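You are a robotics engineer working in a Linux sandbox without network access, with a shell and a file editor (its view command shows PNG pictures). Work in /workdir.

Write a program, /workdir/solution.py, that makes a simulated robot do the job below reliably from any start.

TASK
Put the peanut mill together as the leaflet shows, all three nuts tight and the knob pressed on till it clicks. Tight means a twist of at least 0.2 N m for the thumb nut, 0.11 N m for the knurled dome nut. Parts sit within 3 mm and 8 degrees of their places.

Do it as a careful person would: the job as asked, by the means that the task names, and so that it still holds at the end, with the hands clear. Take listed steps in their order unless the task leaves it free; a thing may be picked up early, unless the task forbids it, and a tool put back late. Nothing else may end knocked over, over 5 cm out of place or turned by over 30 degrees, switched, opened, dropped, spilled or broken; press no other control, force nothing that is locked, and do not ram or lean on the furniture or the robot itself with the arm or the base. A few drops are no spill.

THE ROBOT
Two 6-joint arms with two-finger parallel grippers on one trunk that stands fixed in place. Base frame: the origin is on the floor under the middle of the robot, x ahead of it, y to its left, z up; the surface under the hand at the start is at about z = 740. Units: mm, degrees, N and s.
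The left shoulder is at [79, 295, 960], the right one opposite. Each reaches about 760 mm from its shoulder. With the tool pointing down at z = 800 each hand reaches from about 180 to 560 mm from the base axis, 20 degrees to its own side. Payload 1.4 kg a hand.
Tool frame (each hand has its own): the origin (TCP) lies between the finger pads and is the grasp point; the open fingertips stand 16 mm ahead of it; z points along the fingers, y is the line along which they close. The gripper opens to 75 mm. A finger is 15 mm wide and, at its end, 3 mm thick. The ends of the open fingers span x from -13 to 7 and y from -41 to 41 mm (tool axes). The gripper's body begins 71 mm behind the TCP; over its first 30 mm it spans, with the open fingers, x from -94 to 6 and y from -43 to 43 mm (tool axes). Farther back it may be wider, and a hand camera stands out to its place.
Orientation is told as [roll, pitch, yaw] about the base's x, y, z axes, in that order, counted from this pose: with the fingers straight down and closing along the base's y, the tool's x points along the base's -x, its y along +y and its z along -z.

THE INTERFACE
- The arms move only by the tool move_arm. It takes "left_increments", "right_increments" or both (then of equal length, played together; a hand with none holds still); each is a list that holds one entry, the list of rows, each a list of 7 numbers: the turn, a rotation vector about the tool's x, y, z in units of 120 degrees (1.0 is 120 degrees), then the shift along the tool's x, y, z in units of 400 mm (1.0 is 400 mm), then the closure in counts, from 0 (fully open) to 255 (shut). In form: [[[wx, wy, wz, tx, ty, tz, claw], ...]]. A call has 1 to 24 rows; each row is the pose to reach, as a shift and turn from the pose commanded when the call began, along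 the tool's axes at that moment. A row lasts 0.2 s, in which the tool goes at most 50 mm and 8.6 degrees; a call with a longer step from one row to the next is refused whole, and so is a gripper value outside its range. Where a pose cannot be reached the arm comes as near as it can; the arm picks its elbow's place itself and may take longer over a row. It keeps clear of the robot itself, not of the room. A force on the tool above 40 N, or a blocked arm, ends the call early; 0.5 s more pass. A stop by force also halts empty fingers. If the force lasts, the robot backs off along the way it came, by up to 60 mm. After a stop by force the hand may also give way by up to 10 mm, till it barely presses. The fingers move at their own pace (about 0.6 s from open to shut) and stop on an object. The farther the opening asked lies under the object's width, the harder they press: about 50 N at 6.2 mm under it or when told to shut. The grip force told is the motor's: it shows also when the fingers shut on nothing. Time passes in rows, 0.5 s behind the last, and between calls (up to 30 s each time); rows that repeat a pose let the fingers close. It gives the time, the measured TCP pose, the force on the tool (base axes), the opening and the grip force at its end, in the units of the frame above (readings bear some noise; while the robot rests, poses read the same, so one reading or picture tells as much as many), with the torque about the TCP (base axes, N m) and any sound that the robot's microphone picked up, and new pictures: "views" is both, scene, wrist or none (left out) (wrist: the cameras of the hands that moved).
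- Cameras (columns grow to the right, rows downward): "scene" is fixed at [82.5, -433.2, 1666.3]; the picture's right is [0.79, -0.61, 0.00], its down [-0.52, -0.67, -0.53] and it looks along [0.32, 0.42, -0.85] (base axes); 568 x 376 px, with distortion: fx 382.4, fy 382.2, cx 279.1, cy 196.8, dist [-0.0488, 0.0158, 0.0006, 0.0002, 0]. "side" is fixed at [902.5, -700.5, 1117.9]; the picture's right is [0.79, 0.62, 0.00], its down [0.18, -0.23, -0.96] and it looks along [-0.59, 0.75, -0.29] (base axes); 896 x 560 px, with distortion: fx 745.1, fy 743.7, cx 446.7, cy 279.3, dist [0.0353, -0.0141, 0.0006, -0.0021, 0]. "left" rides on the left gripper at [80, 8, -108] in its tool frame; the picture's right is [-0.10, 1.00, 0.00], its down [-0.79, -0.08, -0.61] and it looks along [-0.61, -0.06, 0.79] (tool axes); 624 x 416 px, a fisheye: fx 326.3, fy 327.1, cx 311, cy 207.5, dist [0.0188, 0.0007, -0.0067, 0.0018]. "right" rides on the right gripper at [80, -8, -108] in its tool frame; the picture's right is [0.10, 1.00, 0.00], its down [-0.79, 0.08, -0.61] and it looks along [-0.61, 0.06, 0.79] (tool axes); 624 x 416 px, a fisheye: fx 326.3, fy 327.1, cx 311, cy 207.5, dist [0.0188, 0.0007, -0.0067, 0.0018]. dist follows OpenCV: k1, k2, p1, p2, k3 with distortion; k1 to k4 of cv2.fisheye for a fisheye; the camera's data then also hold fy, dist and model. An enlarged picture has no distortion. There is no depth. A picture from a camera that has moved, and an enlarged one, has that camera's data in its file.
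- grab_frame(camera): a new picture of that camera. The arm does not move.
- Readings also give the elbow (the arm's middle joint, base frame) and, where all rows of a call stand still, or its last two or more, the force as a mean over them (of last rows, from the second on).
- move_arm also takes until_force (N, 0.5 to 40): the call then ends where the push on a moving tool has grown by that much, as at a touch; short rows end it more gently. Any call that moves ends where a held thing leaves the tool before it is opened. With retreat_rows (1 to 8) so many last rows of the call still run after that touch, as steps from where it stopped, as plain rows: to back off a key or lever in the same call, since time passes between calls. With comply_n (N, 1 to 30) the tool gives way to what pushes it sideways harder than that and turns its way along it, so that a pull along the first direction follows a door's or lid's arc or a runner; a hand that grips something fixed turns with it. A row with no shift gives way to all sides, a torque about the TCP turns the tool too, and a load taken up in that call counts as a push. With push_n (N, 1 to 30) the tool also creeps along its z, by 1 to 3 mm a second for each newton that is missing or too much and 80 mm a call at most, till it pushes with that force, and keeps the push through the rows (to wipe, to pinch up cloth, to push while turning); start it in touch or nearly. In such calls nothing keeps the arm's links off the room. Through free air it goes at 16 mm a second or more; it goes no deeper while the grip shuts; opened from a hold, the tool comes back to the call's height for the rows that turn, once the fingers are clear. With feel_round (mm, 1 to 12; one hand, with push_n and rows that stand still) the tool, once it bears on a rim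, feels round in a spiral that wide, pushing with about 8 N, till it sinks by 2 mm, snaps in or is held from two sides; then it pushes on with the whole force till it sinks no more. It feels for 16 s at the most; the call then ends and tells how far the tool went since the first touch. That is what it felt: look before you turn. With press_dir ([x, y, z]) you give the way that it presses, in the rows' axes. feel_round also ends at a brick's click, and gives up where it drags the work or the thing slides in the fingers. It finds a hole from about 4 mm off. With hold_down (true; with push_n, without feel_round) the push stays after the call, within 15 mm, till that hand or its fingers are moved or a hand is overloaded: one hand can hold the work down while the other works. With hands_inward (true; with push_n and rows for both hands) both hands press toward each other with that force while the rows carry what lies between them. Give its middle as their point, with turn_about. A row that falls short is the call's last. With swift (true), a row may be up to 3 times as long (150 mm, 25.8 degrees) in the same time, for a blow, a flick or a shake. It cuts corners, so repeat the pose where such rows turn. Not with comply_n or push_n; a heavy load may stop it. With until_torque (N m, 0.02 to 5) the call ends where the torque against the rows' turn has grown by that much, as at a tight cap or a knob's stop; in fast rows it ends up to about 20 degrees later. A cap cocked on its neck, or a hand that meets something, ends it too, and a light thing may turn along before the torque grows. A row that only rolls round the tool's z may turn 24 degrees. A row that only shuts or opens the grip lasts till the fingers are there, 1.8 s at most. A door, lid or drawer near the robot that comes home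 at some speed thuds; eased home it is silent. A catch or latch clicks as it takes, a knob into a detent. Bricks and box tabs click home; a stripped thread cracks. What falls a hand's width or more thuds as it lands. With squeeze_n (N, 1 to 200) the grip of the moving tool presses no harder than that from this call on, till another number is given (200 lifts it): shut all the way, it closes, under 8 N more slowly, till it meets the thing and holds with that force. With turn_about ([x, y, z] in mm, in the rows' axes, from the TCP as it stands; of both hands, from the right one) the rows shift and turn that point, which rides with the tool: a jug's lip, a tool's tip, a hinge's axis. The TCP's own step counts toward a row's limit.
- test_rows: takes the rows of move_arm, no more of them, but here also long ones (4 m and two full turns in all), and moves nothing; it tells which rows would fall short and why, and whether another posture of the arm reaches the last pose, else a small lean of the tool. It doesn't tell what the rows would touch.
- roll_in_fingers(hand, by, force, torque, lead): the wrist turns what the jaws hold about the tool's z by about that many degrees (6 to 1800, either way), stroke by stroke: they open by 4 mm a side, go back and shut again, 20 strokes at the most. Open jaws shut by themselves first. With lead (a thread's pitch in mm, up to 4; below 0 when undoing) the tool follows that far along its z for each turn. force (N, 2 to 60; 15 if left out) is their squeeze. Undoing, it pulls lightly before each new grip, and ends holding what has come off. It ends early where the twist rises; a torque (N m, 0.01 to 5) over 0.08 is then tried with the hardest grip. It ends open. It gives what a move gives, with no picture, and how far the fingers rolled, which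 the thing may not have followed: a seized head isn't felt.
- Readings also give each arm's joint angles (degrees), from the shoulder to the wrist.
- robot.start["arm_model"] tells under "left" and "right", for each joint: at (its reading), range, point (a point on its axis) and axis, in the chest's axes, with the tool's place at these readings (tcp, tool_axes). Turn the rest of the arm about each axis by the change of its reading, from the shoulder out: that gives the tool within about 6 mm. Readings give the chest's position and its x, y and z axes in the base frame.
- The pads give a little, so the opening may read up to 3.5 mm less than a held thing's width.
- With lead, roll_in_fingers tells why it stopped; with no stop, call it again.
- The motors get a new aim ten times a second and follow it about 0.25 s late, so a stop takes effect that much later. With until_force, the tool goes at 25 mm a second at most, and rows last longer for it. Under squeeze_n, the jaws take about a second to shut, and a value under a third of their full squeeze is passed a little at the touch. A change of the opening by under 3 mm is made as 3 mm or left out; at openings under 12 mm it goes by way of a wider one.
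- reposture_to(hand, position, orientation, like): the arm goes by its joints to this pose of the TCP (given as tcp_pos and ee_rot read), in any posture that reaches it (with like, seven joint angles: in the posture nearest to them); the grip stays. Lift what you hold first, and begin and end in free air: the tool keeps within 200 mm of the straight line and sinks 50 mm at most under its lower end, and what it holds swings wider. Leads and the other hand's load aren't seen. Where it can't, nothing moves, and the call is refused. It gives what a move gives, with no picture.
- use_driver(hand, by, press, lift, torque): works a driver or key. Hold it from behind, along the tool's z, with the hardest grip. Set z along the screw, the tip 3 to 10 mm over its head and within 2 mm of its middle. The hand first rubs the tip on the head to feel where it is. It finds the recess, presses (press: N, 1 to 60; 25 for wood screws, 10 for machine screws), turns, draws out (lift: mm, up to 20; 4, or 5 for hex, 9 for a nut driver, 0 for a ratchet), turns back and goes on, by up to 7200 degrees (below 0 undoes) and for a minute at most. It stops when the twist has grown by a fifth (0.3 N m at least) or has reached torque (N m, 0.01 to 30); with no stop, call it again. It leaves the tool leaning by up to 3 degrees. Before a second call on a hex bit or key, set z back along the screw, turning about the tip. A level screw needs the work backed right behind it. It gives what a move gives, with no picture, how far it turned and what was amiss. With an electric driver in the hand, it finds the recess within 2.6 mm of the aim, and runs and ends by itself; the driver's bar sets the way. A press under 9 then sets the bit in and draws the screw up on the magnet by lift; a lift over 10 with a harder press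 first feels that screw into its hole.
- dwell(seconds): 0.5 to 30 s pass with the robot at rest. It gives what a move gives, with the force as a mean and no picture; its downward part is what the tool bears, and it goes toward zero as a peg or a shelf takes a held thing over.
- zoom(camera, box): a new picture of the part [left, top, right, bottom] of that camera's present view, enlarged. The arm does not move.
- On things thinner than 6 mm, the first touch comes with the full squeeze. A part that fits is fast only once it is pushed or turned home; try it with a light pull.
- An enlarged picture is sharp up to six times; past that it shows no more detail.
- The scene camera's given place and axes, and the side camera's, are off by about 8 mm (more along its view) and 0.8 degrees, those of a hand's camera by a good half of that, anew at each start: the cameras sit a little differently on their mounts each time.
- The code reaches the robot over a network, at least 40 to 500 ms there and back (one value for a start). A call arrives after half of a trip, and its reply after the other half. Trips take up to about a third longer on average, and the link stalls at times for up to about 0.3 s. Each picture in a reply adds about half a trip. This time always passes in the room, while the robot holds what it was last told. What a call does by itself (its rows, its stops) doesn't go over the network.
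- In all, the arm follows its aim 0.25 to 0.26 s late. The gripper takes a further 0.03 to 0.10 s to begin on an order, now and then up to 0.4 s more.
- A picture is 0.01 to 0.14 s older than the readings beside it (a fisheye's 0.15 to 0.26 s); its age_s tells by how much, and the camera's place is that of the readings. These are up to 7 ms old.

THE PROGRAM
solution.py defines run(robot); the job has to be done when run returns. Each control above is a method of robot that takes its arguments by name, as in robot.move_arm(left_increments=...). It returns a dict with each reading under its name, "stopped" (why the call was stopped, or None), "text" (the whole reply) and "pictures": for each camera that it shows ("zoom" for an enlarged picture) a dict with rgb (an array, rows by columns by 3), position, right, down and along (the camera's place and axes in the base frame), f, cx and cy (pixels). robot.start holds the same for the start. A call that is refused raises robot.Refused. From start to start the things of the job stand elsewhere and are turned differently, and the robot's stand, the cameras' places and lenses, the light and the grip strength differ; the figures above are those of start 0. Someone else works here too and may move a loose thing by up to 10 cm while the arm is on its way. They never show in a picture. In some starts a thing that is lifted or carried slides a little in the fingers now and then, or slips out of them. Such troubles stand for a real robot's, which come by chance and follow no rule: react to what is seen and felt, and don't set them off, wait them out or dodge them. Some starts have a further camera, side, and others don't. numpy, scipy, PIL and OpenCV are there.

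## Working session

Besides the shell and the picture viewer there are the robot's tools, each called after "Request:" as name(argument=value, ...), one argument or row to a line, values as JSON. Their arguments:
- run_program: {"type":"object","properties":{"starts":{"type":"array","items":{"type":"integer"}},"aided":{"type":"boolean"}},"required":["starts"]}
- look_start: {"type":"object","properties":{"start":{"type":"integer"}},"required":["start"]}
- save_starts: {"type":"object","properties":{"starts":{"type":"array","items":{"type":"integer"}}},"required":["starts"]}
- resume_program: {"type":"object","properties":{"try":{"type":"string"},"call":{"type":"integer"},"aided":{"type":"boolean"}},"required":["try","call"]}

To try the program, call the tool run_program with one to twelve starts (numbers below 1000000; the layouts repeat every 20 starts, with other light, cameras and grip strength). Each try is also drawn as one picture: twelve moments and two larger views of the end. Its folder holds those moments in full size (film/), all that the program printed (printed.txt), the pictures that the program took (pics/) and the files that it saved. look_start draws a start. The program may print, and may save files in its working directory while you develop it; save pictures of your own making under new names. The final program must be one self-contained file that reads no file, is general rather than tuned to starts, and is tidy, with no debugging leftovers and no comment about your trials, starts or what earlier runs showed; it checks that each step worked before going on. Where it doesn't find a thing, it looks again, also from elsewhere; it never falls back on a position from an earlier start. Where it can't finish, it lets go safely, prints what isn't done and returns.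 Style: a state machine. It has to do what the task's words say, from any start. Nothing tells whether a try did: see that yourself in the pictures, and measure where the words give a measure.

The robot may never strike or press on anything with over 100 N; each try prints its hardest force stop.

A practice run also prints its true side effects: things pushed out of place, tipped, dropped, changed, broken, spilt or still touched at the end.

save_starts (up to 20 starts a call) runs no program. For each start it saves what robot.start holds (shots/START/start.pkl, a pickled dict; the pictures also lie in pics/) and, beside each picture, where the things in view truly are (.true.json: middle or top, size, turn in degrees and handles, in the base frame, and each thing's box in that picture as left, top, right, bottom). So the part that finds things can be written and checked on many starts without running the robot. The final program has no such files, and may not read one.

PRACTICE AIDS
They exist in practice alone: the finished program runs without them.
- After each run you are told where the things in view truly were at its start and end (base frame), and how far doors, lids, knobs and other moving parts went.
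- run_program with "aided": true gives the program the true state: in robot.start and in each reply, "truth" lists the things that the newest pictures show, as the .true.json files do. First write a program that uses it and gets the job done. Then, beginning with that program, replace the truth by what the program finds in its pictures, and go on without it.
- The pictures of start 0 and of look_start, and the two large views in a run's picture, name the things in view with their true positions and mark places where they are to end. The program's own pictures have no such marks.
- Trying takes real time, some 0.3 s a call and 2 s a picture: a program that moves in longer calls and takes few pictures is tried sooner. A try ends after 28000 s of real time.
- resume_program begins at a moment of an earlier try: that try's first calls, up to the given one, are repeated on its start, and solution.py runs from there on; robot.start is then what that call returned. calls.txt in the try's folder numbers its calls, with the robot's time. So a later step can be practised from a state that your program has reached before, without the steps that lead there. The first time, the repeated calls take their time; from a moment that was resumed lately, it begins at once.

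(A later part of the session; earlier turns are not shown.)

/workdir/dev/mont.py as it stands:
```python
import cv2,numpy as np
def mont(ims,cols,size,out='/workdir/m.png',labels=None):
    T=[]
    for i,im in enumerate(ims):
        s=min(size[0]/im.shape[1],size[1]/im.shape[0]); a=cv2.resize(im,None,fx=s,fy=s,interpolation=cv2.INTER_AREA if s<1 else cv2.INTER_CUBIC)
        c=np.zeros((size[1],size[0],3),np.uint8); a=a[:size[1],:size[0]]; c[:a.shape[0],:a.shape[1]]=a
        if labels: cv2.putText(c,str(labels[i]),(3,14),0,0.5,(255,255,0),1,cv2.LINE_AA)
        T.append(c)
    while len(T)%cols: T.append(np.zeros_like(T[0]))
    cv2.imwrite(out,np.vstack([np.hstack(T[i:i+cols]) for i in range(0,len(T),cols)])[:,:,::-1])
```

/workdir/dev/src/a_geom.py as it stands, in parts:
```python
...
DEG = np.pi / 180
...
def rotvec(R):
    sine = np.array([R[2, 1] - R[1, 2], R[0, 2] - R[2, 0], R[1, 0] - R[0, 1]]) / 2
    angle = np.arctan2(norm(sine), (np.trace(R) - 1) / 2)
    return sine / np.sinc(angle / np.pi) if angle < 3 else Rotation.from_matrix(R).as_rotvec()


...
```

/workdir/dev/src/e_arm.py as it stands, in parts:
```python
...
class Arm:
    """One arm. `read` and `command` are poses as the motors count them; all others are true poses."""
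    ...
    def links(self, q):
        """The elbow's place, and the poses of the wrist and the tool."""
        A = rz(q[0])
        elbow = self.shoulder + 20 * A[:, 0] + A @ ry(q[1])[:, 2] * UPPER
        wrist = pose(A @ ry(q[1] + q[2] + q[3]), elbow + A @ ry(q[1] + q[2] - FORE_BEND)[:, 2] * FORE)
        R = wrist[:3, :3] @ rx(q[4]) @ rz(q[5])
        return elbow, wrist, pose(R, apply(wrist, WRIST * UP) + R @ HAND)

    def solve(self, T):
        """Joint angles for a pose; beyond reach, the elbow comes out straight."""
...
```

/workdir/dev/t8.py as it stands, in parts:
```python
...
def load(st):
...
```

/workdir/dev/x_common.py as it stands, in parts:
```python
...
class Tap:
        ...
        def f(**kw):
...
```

View /workdir/m.png

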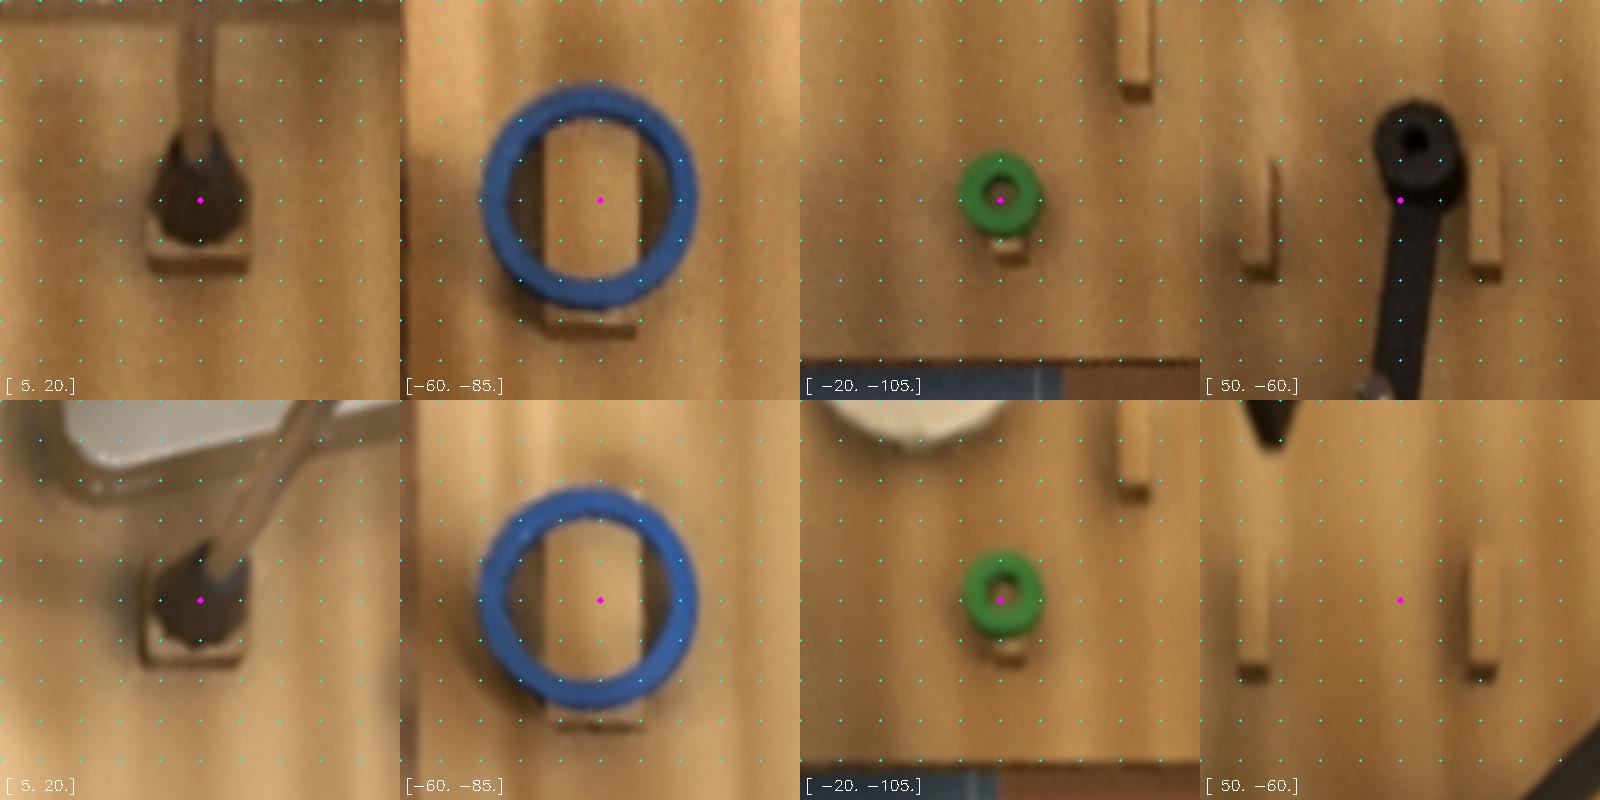

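```bash
cd /workdir; ls runs/013_start9/*seal*.jpg runs/013_start15/*seal*.jpg runs/013_start15/*look*.jpg runs/013_start9/*look*.jpg| tr '\n' ' '; cat > dev/show.py <<'E'
import sys,cv2; sys.path.insert(0,'/workdir/dev')
from mont import mont
cols,w,h=map(int,sys.argv[1:4]); F=sys.argv[4:]
mont([cv2.imread(f)[...,::-1] for f in F],cols,(w,h),labels=[f.replace('runs/','')[-34:] for f in F])
E
grep -h "seal\|sea\." runs/013_start15/notes.log | cut -c1-230
```

```text
runs/013_start15/0061_look.jpg runs/013_start15/0114_look.jpg runs/013_start15/0160_look.jpg runs/013_start15/0164_pre_seal.jpg runs/013_start15/0172_seal.jpg runs/013_start15/0178_seal.jpg runs/013_start15/0184_seal.jpg runs/013_start15/0188_seal.jpg runs/013_start15/0191_seal.jpg runs/013_start15/0196_look.jpg runs/013_start15/0271_look.jpg runs/013_start15/0309_look.jpg runs/013_start9/0107_look.jpg runs/013_start9/0184_look.jpg runs/013_start9/0256_look.jpg runs/013_start9/0297_look.jpg runs/013_start9/0301_pre_seal.jpg runs/013_start9/0314_seal.jpg runs/013_start9/0320_seal.jpg runs/013_start9/0323_seal.jpg runs/013_start9/0328_look.jpg runs/013_start9/0371_look.jpg # 160 == seal left score 10.9 open 70.3 tilt 35 q [ 12.  33. 120.  -7.   1.  -6.] rest 12 cpu 1.6
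# 164 close seal 0.98 [473.62 390.   759.98] [475, 387, 760] yaw -90 tilt 0 z [758, 762]
# 172 gauge sta.86 cup.90 dec.92 rin.89 sea.84 bias [ 0.3  1.1 -0.8] 0.5 rel [  2.47   3.21 121.82] lean [0.31 0.86] yaw 45.6 [469, 7, 954] yaw -142 tilt 1 z [952, 956]
# 178 gauge sta.88 cup.97 dec.98 rin.97 sea.95 bias [-0.   0.5 -0.5] 0.4 rel [-0.72 -1.73 14.23] lean [-1.24 -1.53] yaw 43.1 [467, 2, 846] yaw -142 tilt 2 z [843, 849]
# 184 gauge sta.89 cup.97 dec.95 rin.97 sea.95 bias [-0.6  0.2 -0.4] 0.4 rel [ 0.71 -2.55 12.73] lean [-0.37  0.07] yaw 45.6 [468, 1, 845] yaw -139 tilt 1 z [842, 847]
# 188 gauge sta.88 cup.97 dec.96 rin.97 sea.95 bias [-0.8  0.2 -0.5] 0.4 rel [ 0.32 -0.29 12.74] lean [-0.04  0.03] yaw 45.7 [468, 4, 845] yaw -139 tilt 1 z [842, 847]
# 191 gauge sta.89 cup.98 dec.97 rin.97 sea.95 bias [-0.6  0.1 -0. ] 0.5 rel [ 1.4  -0.81 12.71] lean [-0.43  0.28] yaw 45.6 [469, 3, 845] yaw -139 tilt 1 z [842, 847]
# 196 gauge sta.82 cup.95 dec.97 rin.90 sea.77 bias [-1.3 -0.3 -0.9] 0.4
# 211 gauge sta.85 cup.91 dec.91 rin.72 sea.55 sha.84 bias [-0.4  1.3  0.1] 0.5 rel [-0.44  2.2  54.08] lean [ 0.38 -0.13] yaw -44.2 [468, 5, 925] yaw -127 tilt 0 z [864, 985]
# 218 gauge sta.83 cup.90 dec.94 rin.80 sea.62 sha.87 bias [-0.5  0.6 -0.7] 0.4 rel [-0.33 -1.47 23.79] lean [0.06 0.02] yaw -44.5 [467, 2, 895] yaw -127 tilt 0 z [834, 955]
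# 222 gauge sta.83 cup.91 dec.94 rin.81 sea.63 sha.87 bias [-0.9  0.5 -0.9] 0.5 rel [ 0.14 -1.13 24.51] lean [ 0.32 -0.2 ] yaw -44.1 [468, 2, 896] yaw -127 tilt 0 z [835, 956]
# 228 gauge sta.81 cup.92 dec.95 rin.80 sea.61 sha.88 bias [-0.8  0.5 -1.3] 0.5 rel [ 0.57 -1.28 22.79] lean [-0.23  0.16] yaw -44.1 [468, 2, 894] yaw -127 tilt 0 z [833, 954]
# 237 gauge sta.82 cup.90 dec.94 rin.79 sea.64 sha.88 bias [-0.6  0.4 -1.5] 0.5 rel [-0.01 -1.39 21.31] lean [0.23 0.02] yaw -44.2 [468, 2, 892] yaw -127 tilt 0 z [832, 953]
# 242 gauge sta.83 cup.91 dec.95 rin.81 sea.62 sha.88 bias [-0.7  0.3 -1.4] 0.5 rel [-0.53 -0.98 20.87] lean [0.21 0.  ] yaw -44.2 [467, 3, 892] yaw -127 tilt 0 z [831, 952]
# 253 gauge sta.83 cup.90 dec.94 rin.95 sea.96 sha.85 bias [-1.1  0.  -0.7] 0.5 rel [ 0.64 -1.75 16.39] lean [-0.14 -0.01] yaw -44.0 [468, 2, 887] yaw -127 tilt 1 z [826, 948]
# 258 gauge sta.83 cup.91 dec.94 rin.94 sea.97 sha.84 bias [-1.1 -0.3 -0.7] 0.5 rel [-0.24 -0.69 13.47] lean [ 0.32 -0.01] yaw -44.0 [468, 3, 884] yaw -127 tilt 0 z [823, 945]
# 266 gauge sta.84 cup.91 dec.95 rin.95 sea.97 sha.85 bias [-0.8  0.2 -0.6] 0.5 rel [0.21 0.07 1.26] lean [-0.07  0.13] yaw -44.5 [468, 4, 872] yaw -127 tilt 0 z [811, 932]
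# 271 gauge sta.80 cup.90 dec.93 rin.91 sha.81 sea.95 bias [-1.2 -0.4 -0.4] 0.5
# 285 gauge sta.90 cup.88 dec.87 rin.81 sha.79 sea.96 aug.80 bias [-0.3  0.6  0.7] 0.6 rel [  1.11  -0.74 114.74] lean [0.48 0.03] yaw -89.6 [469, 4, 969] yaw 8 tilt 0 z [954, 984]
# 304 gauge sta.89 cup.93 dec.97 rin.99 sha.99 sea.99 aug.94 bias [-0.3  1.   0.4] 0.5 rel [ 0.32 -0.68 -1.02] lean [ 0.07 -0.08] yaw 89.6 [468, 3, 854] yaw 8 tilt 1 z [839, 869]
# 309 gauge sta.93 dec.97 rin.98 sha.95 aug.94 sea.99 bias [-0.9  0.9  0.2] 0.4
```

```bash
cd /workdir; python3 dev/show.py 2 700 350 runs/013_start15/0191_seal.jpg runs/013_start15/0196_look.jpg runs/013_start9/0323_seal.jpg runs/013_start9/0328_look.jpg runs/013_start6/0230_look.jpg runs/013_start1/0246_look.jpg
```

```text
(no output)
```

View /workdir/m.png

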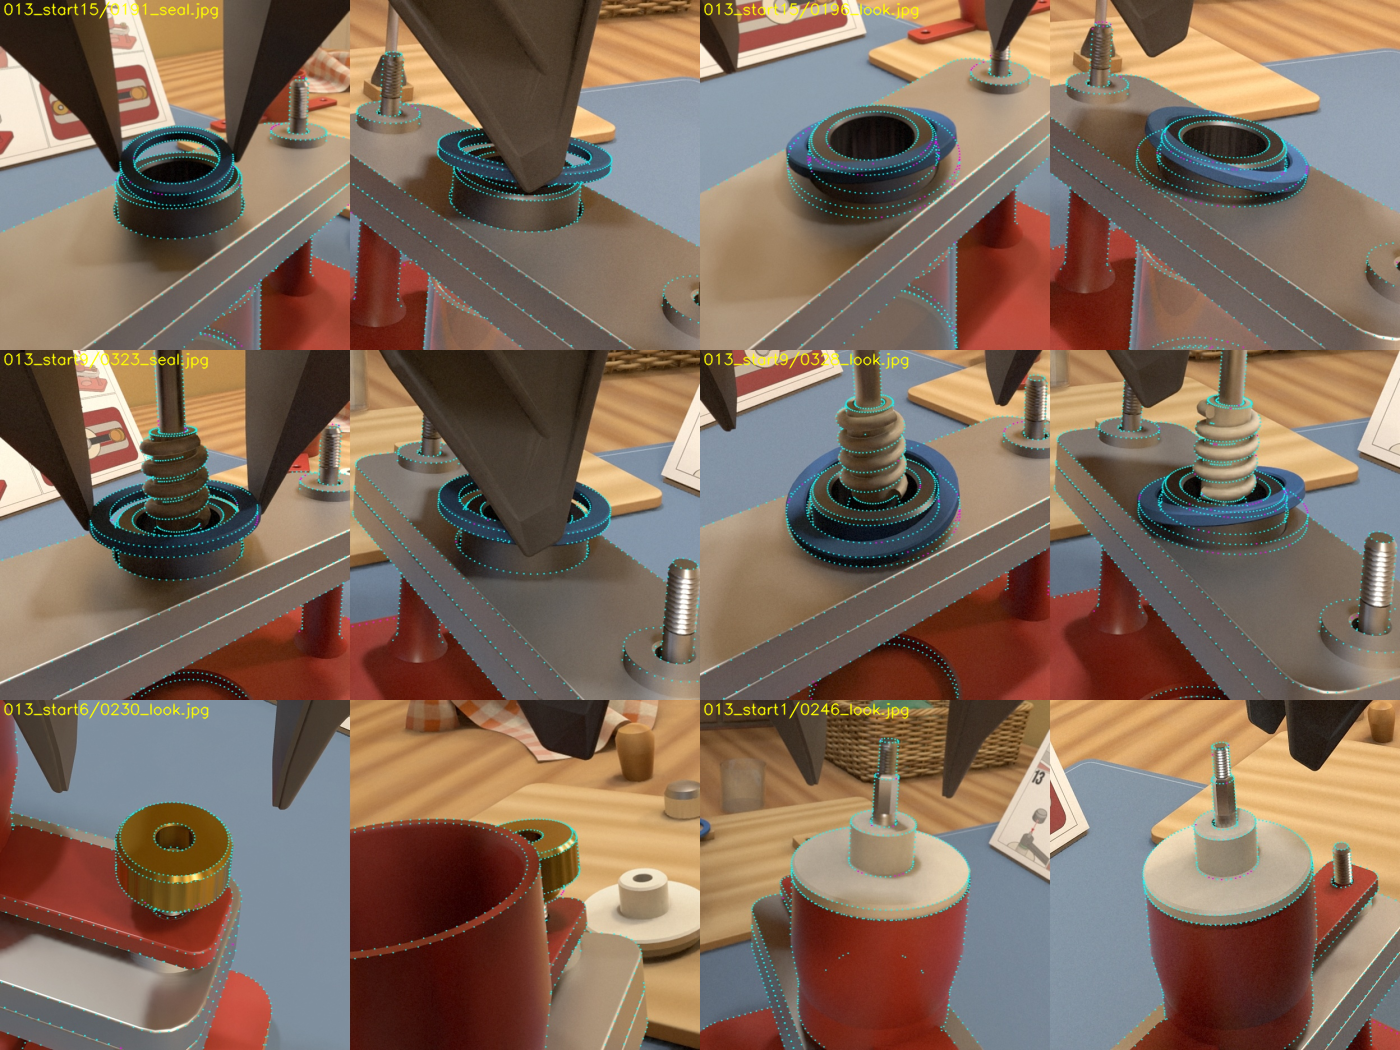

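```bash
cd /workdir; grep -E "^(30[2-9]|31[0-9]|32[0-6]) " runs/013_start9/calls.log | cut -c1-175; grep -E "^(16[5-9]) " runs/013_start15/calls.log | cut -c1-175
```

```text
302 496.1 l pick>settle>line 5 [461.1, 347.1, 794.7] [3.9, -36.4, -34.6] F [-4.3, -0.6, 1.5] M [0.03, -0.02, 0.05] 70.6 0.0  
303 497.4 l pick>settle>line 2 [463.7, 346.8, 793.5] [4.0, -36.4, -35.0] F [-1.5, -0.3, 0.2] M [0.01, -0.01, -0.01] 70.6 0.0  
304 499.4 l pick>settle>line 6 [474.1, 340.3, 777.1] [3.8, -36.5, -35.2] F [-0.9, 1.0, 1.1] M [-0.02, 0.04, -0.03] 70.6 0.1  
305 500.7 l pick>settle>line 2 [475.6, 340.4, 776.6] [3.9, -36.6, -34.8] F [-0.8, 0.0, 1.2] M [-0.02, 0.07, -0.06] 70.6 0.0  
306 501.9 l pick>settle>line 2 [474.5, 339.1, 776.0] [3.8, -36.6, -34.8] F [-0.5, 0.3, -0.1] M [-0.02, 0.0, 0.0] 70.6 0.0  
307 503.2 l pick>settle>line 2 [474.4, 339.6, 776.0] [3.8, -36.6, -34.8] F [-0.1, -0.3, 1.4] M [-0.01, -0.02, -0.01] 70.6 0.0  
308 504.6 l step>pick>jaws 2 squeeze_n=200.0 [474.9, 339.9, 775.8] [4.2, -36.6, -35.0] F [0.4, 0.6, 0.6] M [0.01, 0.03, 0.04] 35.0 2.1  
309 507.0 l step>pick>line 8 [472.9, 339.1, 802.9] [3.9, -36.2, -34.8] F [-0.1, 0.3, -1.3] M [-0.02, 0.01, -0.02] 35.0 2.5  
310 512.9 l hover>travel>sweep 24 [484.5, 34.0, 1008.2] [2.0, -36.8, -36.8] F [-2.4, 1.7, -0.2] M [0.0, 0.03, -0.03] 35.0 1.5  
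311 515.1 l hover>travel>sweep 7 [468.9, -12.3, 974.0] [1.6, -37.3, -36.6] F [-0.3, -0.4, 0.6] M [0.0, 0.02, -0.04] 35.0 2.1  
312 518.2 r look_from>travel>sweep 11 [387.1, -123.3, 933.1] [2.0, -46.2, 50.8] F [3.2, 1.2, 1.3] M [-0.07, 0.03, -0.07] 74.6 0.1  
315 520.8 l run>settle>line 2 [470.0, -14.3, 968.7] [0.1, -37.9, -35.9] F [2.1, -3.0, 1.3] M [0.04, 0.05, -0.01] 35.0 2.4  
316 522.1 l run>settle>line 2 [469.5, -13.6, 967.0] [0.2, -37.7, -35.9] F [0.7, -1.5, 0.9] M [0.01, 0.01, 0.01] 35.0 1.6  
317 525.7 l align>settle>line 14 [469.9, -14.3, 871.0] [0.1, -37.9, -35.8] F [0.0, 0.0, 1.4] M [0.03, 0.01, 0.02] 52.0 52.2  
318 526.9 l align>settle>line 2 [469.6, -13.8, 865.3] [0.1, -37.7, -35.8] F [0.9, -0.9, 0.7] M [0.01, 0.03, 0.02] 52.0 52.2  
321 529.6 l run>lower>line 2 [468.7, -12.2, 861.5] [0.7, -37.2, -35.6] F [-3.1, 2.2, 0.5] M [0.01, 0.01, 0.0] 52.0 52.2  
324 532.4 l step>let_go>relax 2 [468.5, -12.0, 861.6] [0.7, -37.1, -35.6] F [-0.4, 0.1, -0.2] M [0.02, -0.03, 0.0] 52.0 52.0  
325 533.8 l step>let_go>jaws 2 squeeze_n=200 [467.9, -11.8, 861.5] [0.7, -36.9, -35.6] F [-0.5, 0.1, -0.4] M [0.03, -0.01, 0.04] 66.0 0.0  
326 536.1 l step>withdraw>line 7 [447.8, 2.2, 898.1] [0.6, -37.1, -35.7] F [2.1, -0.6, 0.2] M [-0.01, -0.04, -0.04] 66.0 0.0  
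165 298.6 l pick>settle>line 5 [462.4, 384.7, 788.9] [-4.2, -34.5, 19.2] F [-0.2, -0.5, 0.0] M [0.0, 0.0, 0.05] 70.1 0.1  
166 300.7 l pick>settle>line 6 [475.2, 387.7, 771.2] [-4.2, -34.4, 19.1] F [-1.2, -0.8, 0.3] M [-0.02, 0.02, 0.01] 70.1 0.0  
167 302.1 l step>pick>jaws 2 squeeze_n=200.0 [476.5, 388.1, 771.6] [-4.2, -34.9, 19.2] F [0.6, -0.4, 0.5] M [0.02, 0.06, 0.03] 35.3 2.2  
168 304.6 l step>pick>line 8 [474.4, 387.8, 799.5] [-4.2, -34.5, 19.2] F [-0.3, 1.0, -1.2] M [0.01, -0.02, 0.02] 35.3 1.5  
169 309.4 l hover>travel>sweep 19 [465.2, 8.0, 969.1] [-4.9, -35.4, -32.5] F [4.3, -1.8, 2.2] M [0.04, 0.03, 0.08] 35.3 1.0  
```

```bash
cd /workdir/dev; cat > t14.py <<'E'
from lib import *
class R: start=pickle.load(open('/workdir/shots/1/start.pkl','rb'))
A={h:Arm(R,h) for h in('left','right')}
def jac(a,q):
    T=a.links(q)[2]; return np.array([np.r_[(U[:3,3]-T[:3,3])/1e3,rotvec(U[:3,:3]@T[:3,:3].T)]/1e-4 for U in (a.links(q+1e-4*e)[2] for e in np.eye(6))]).T
for run in(1,6,9,15):
    D=pickle.load(open(f'/workdir/runs/013_start{run}/data.pkl','rb')); X=[];Y=[]
    for n,h,c,r,F,M in D:
        a=A[h]; q=a.solve(r); X.append((q-a.solve(c))/DEG); Y.append(jac(a,q).T@np.r_[F,M])
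    X=np.array(X);Y=np.array(Y); ok=(abs(X)<8).all(1)
    print(run,'Nm/deg',[(round(np.polyfit(X[ok,j],Y[ok,j],1)[0],3).item(),round(np.corrcoef(X[ok,j],Y[ok,j])[0,1],2).item()) for j in range(6)],'sd',X[ok].std(0),Y[ok].std(0))
E
python3 t14.py
```

```text
1 Nm/deg [(1.271, 0.89), (0.787, 0.63), (1.148, 0.63), (0.165, 0.4), (0.186, 0.82), (0.128, 0.63)] sd [0.46 0.51 0.42 1.07 0.74 0.32] [0.66 0.64 0.76 0.44 0.17 0.07]
6 Nm/deg [(1.391, 0.97), (0.941, 0.74), (0.934, 0.5), (0.194, 0.47), (0.203, 0.89), (0.151, 0.8)] sd [0.76 0.56 0.39 1.11 1.16 0.46] [1.09 0.72 0.73 0.46 0.26 0.09]
9 Nm/deg [(1.304, 0.88), (0.836, 0.71), (0.989, 0.5), (0.148, 0.31), (0.188, 0.75), (0.155, 0.78)] sd [0.42 0.63 0.42 1.08 0.64 0.41] [0.62 0.75 0.84 0.51 0.16 0.08]
15 Nm/deg [(1.337, 0.93), (0.816, 0.66), (0.888, 0.43), (0.185, 0.34), (0.212, 0.85), (0.161, 0.82)] sd [0.56 0.53 0.37 0.84 0.74 0.46] [0.8  0.66 0.76 0.46 0.18 0.09]
```

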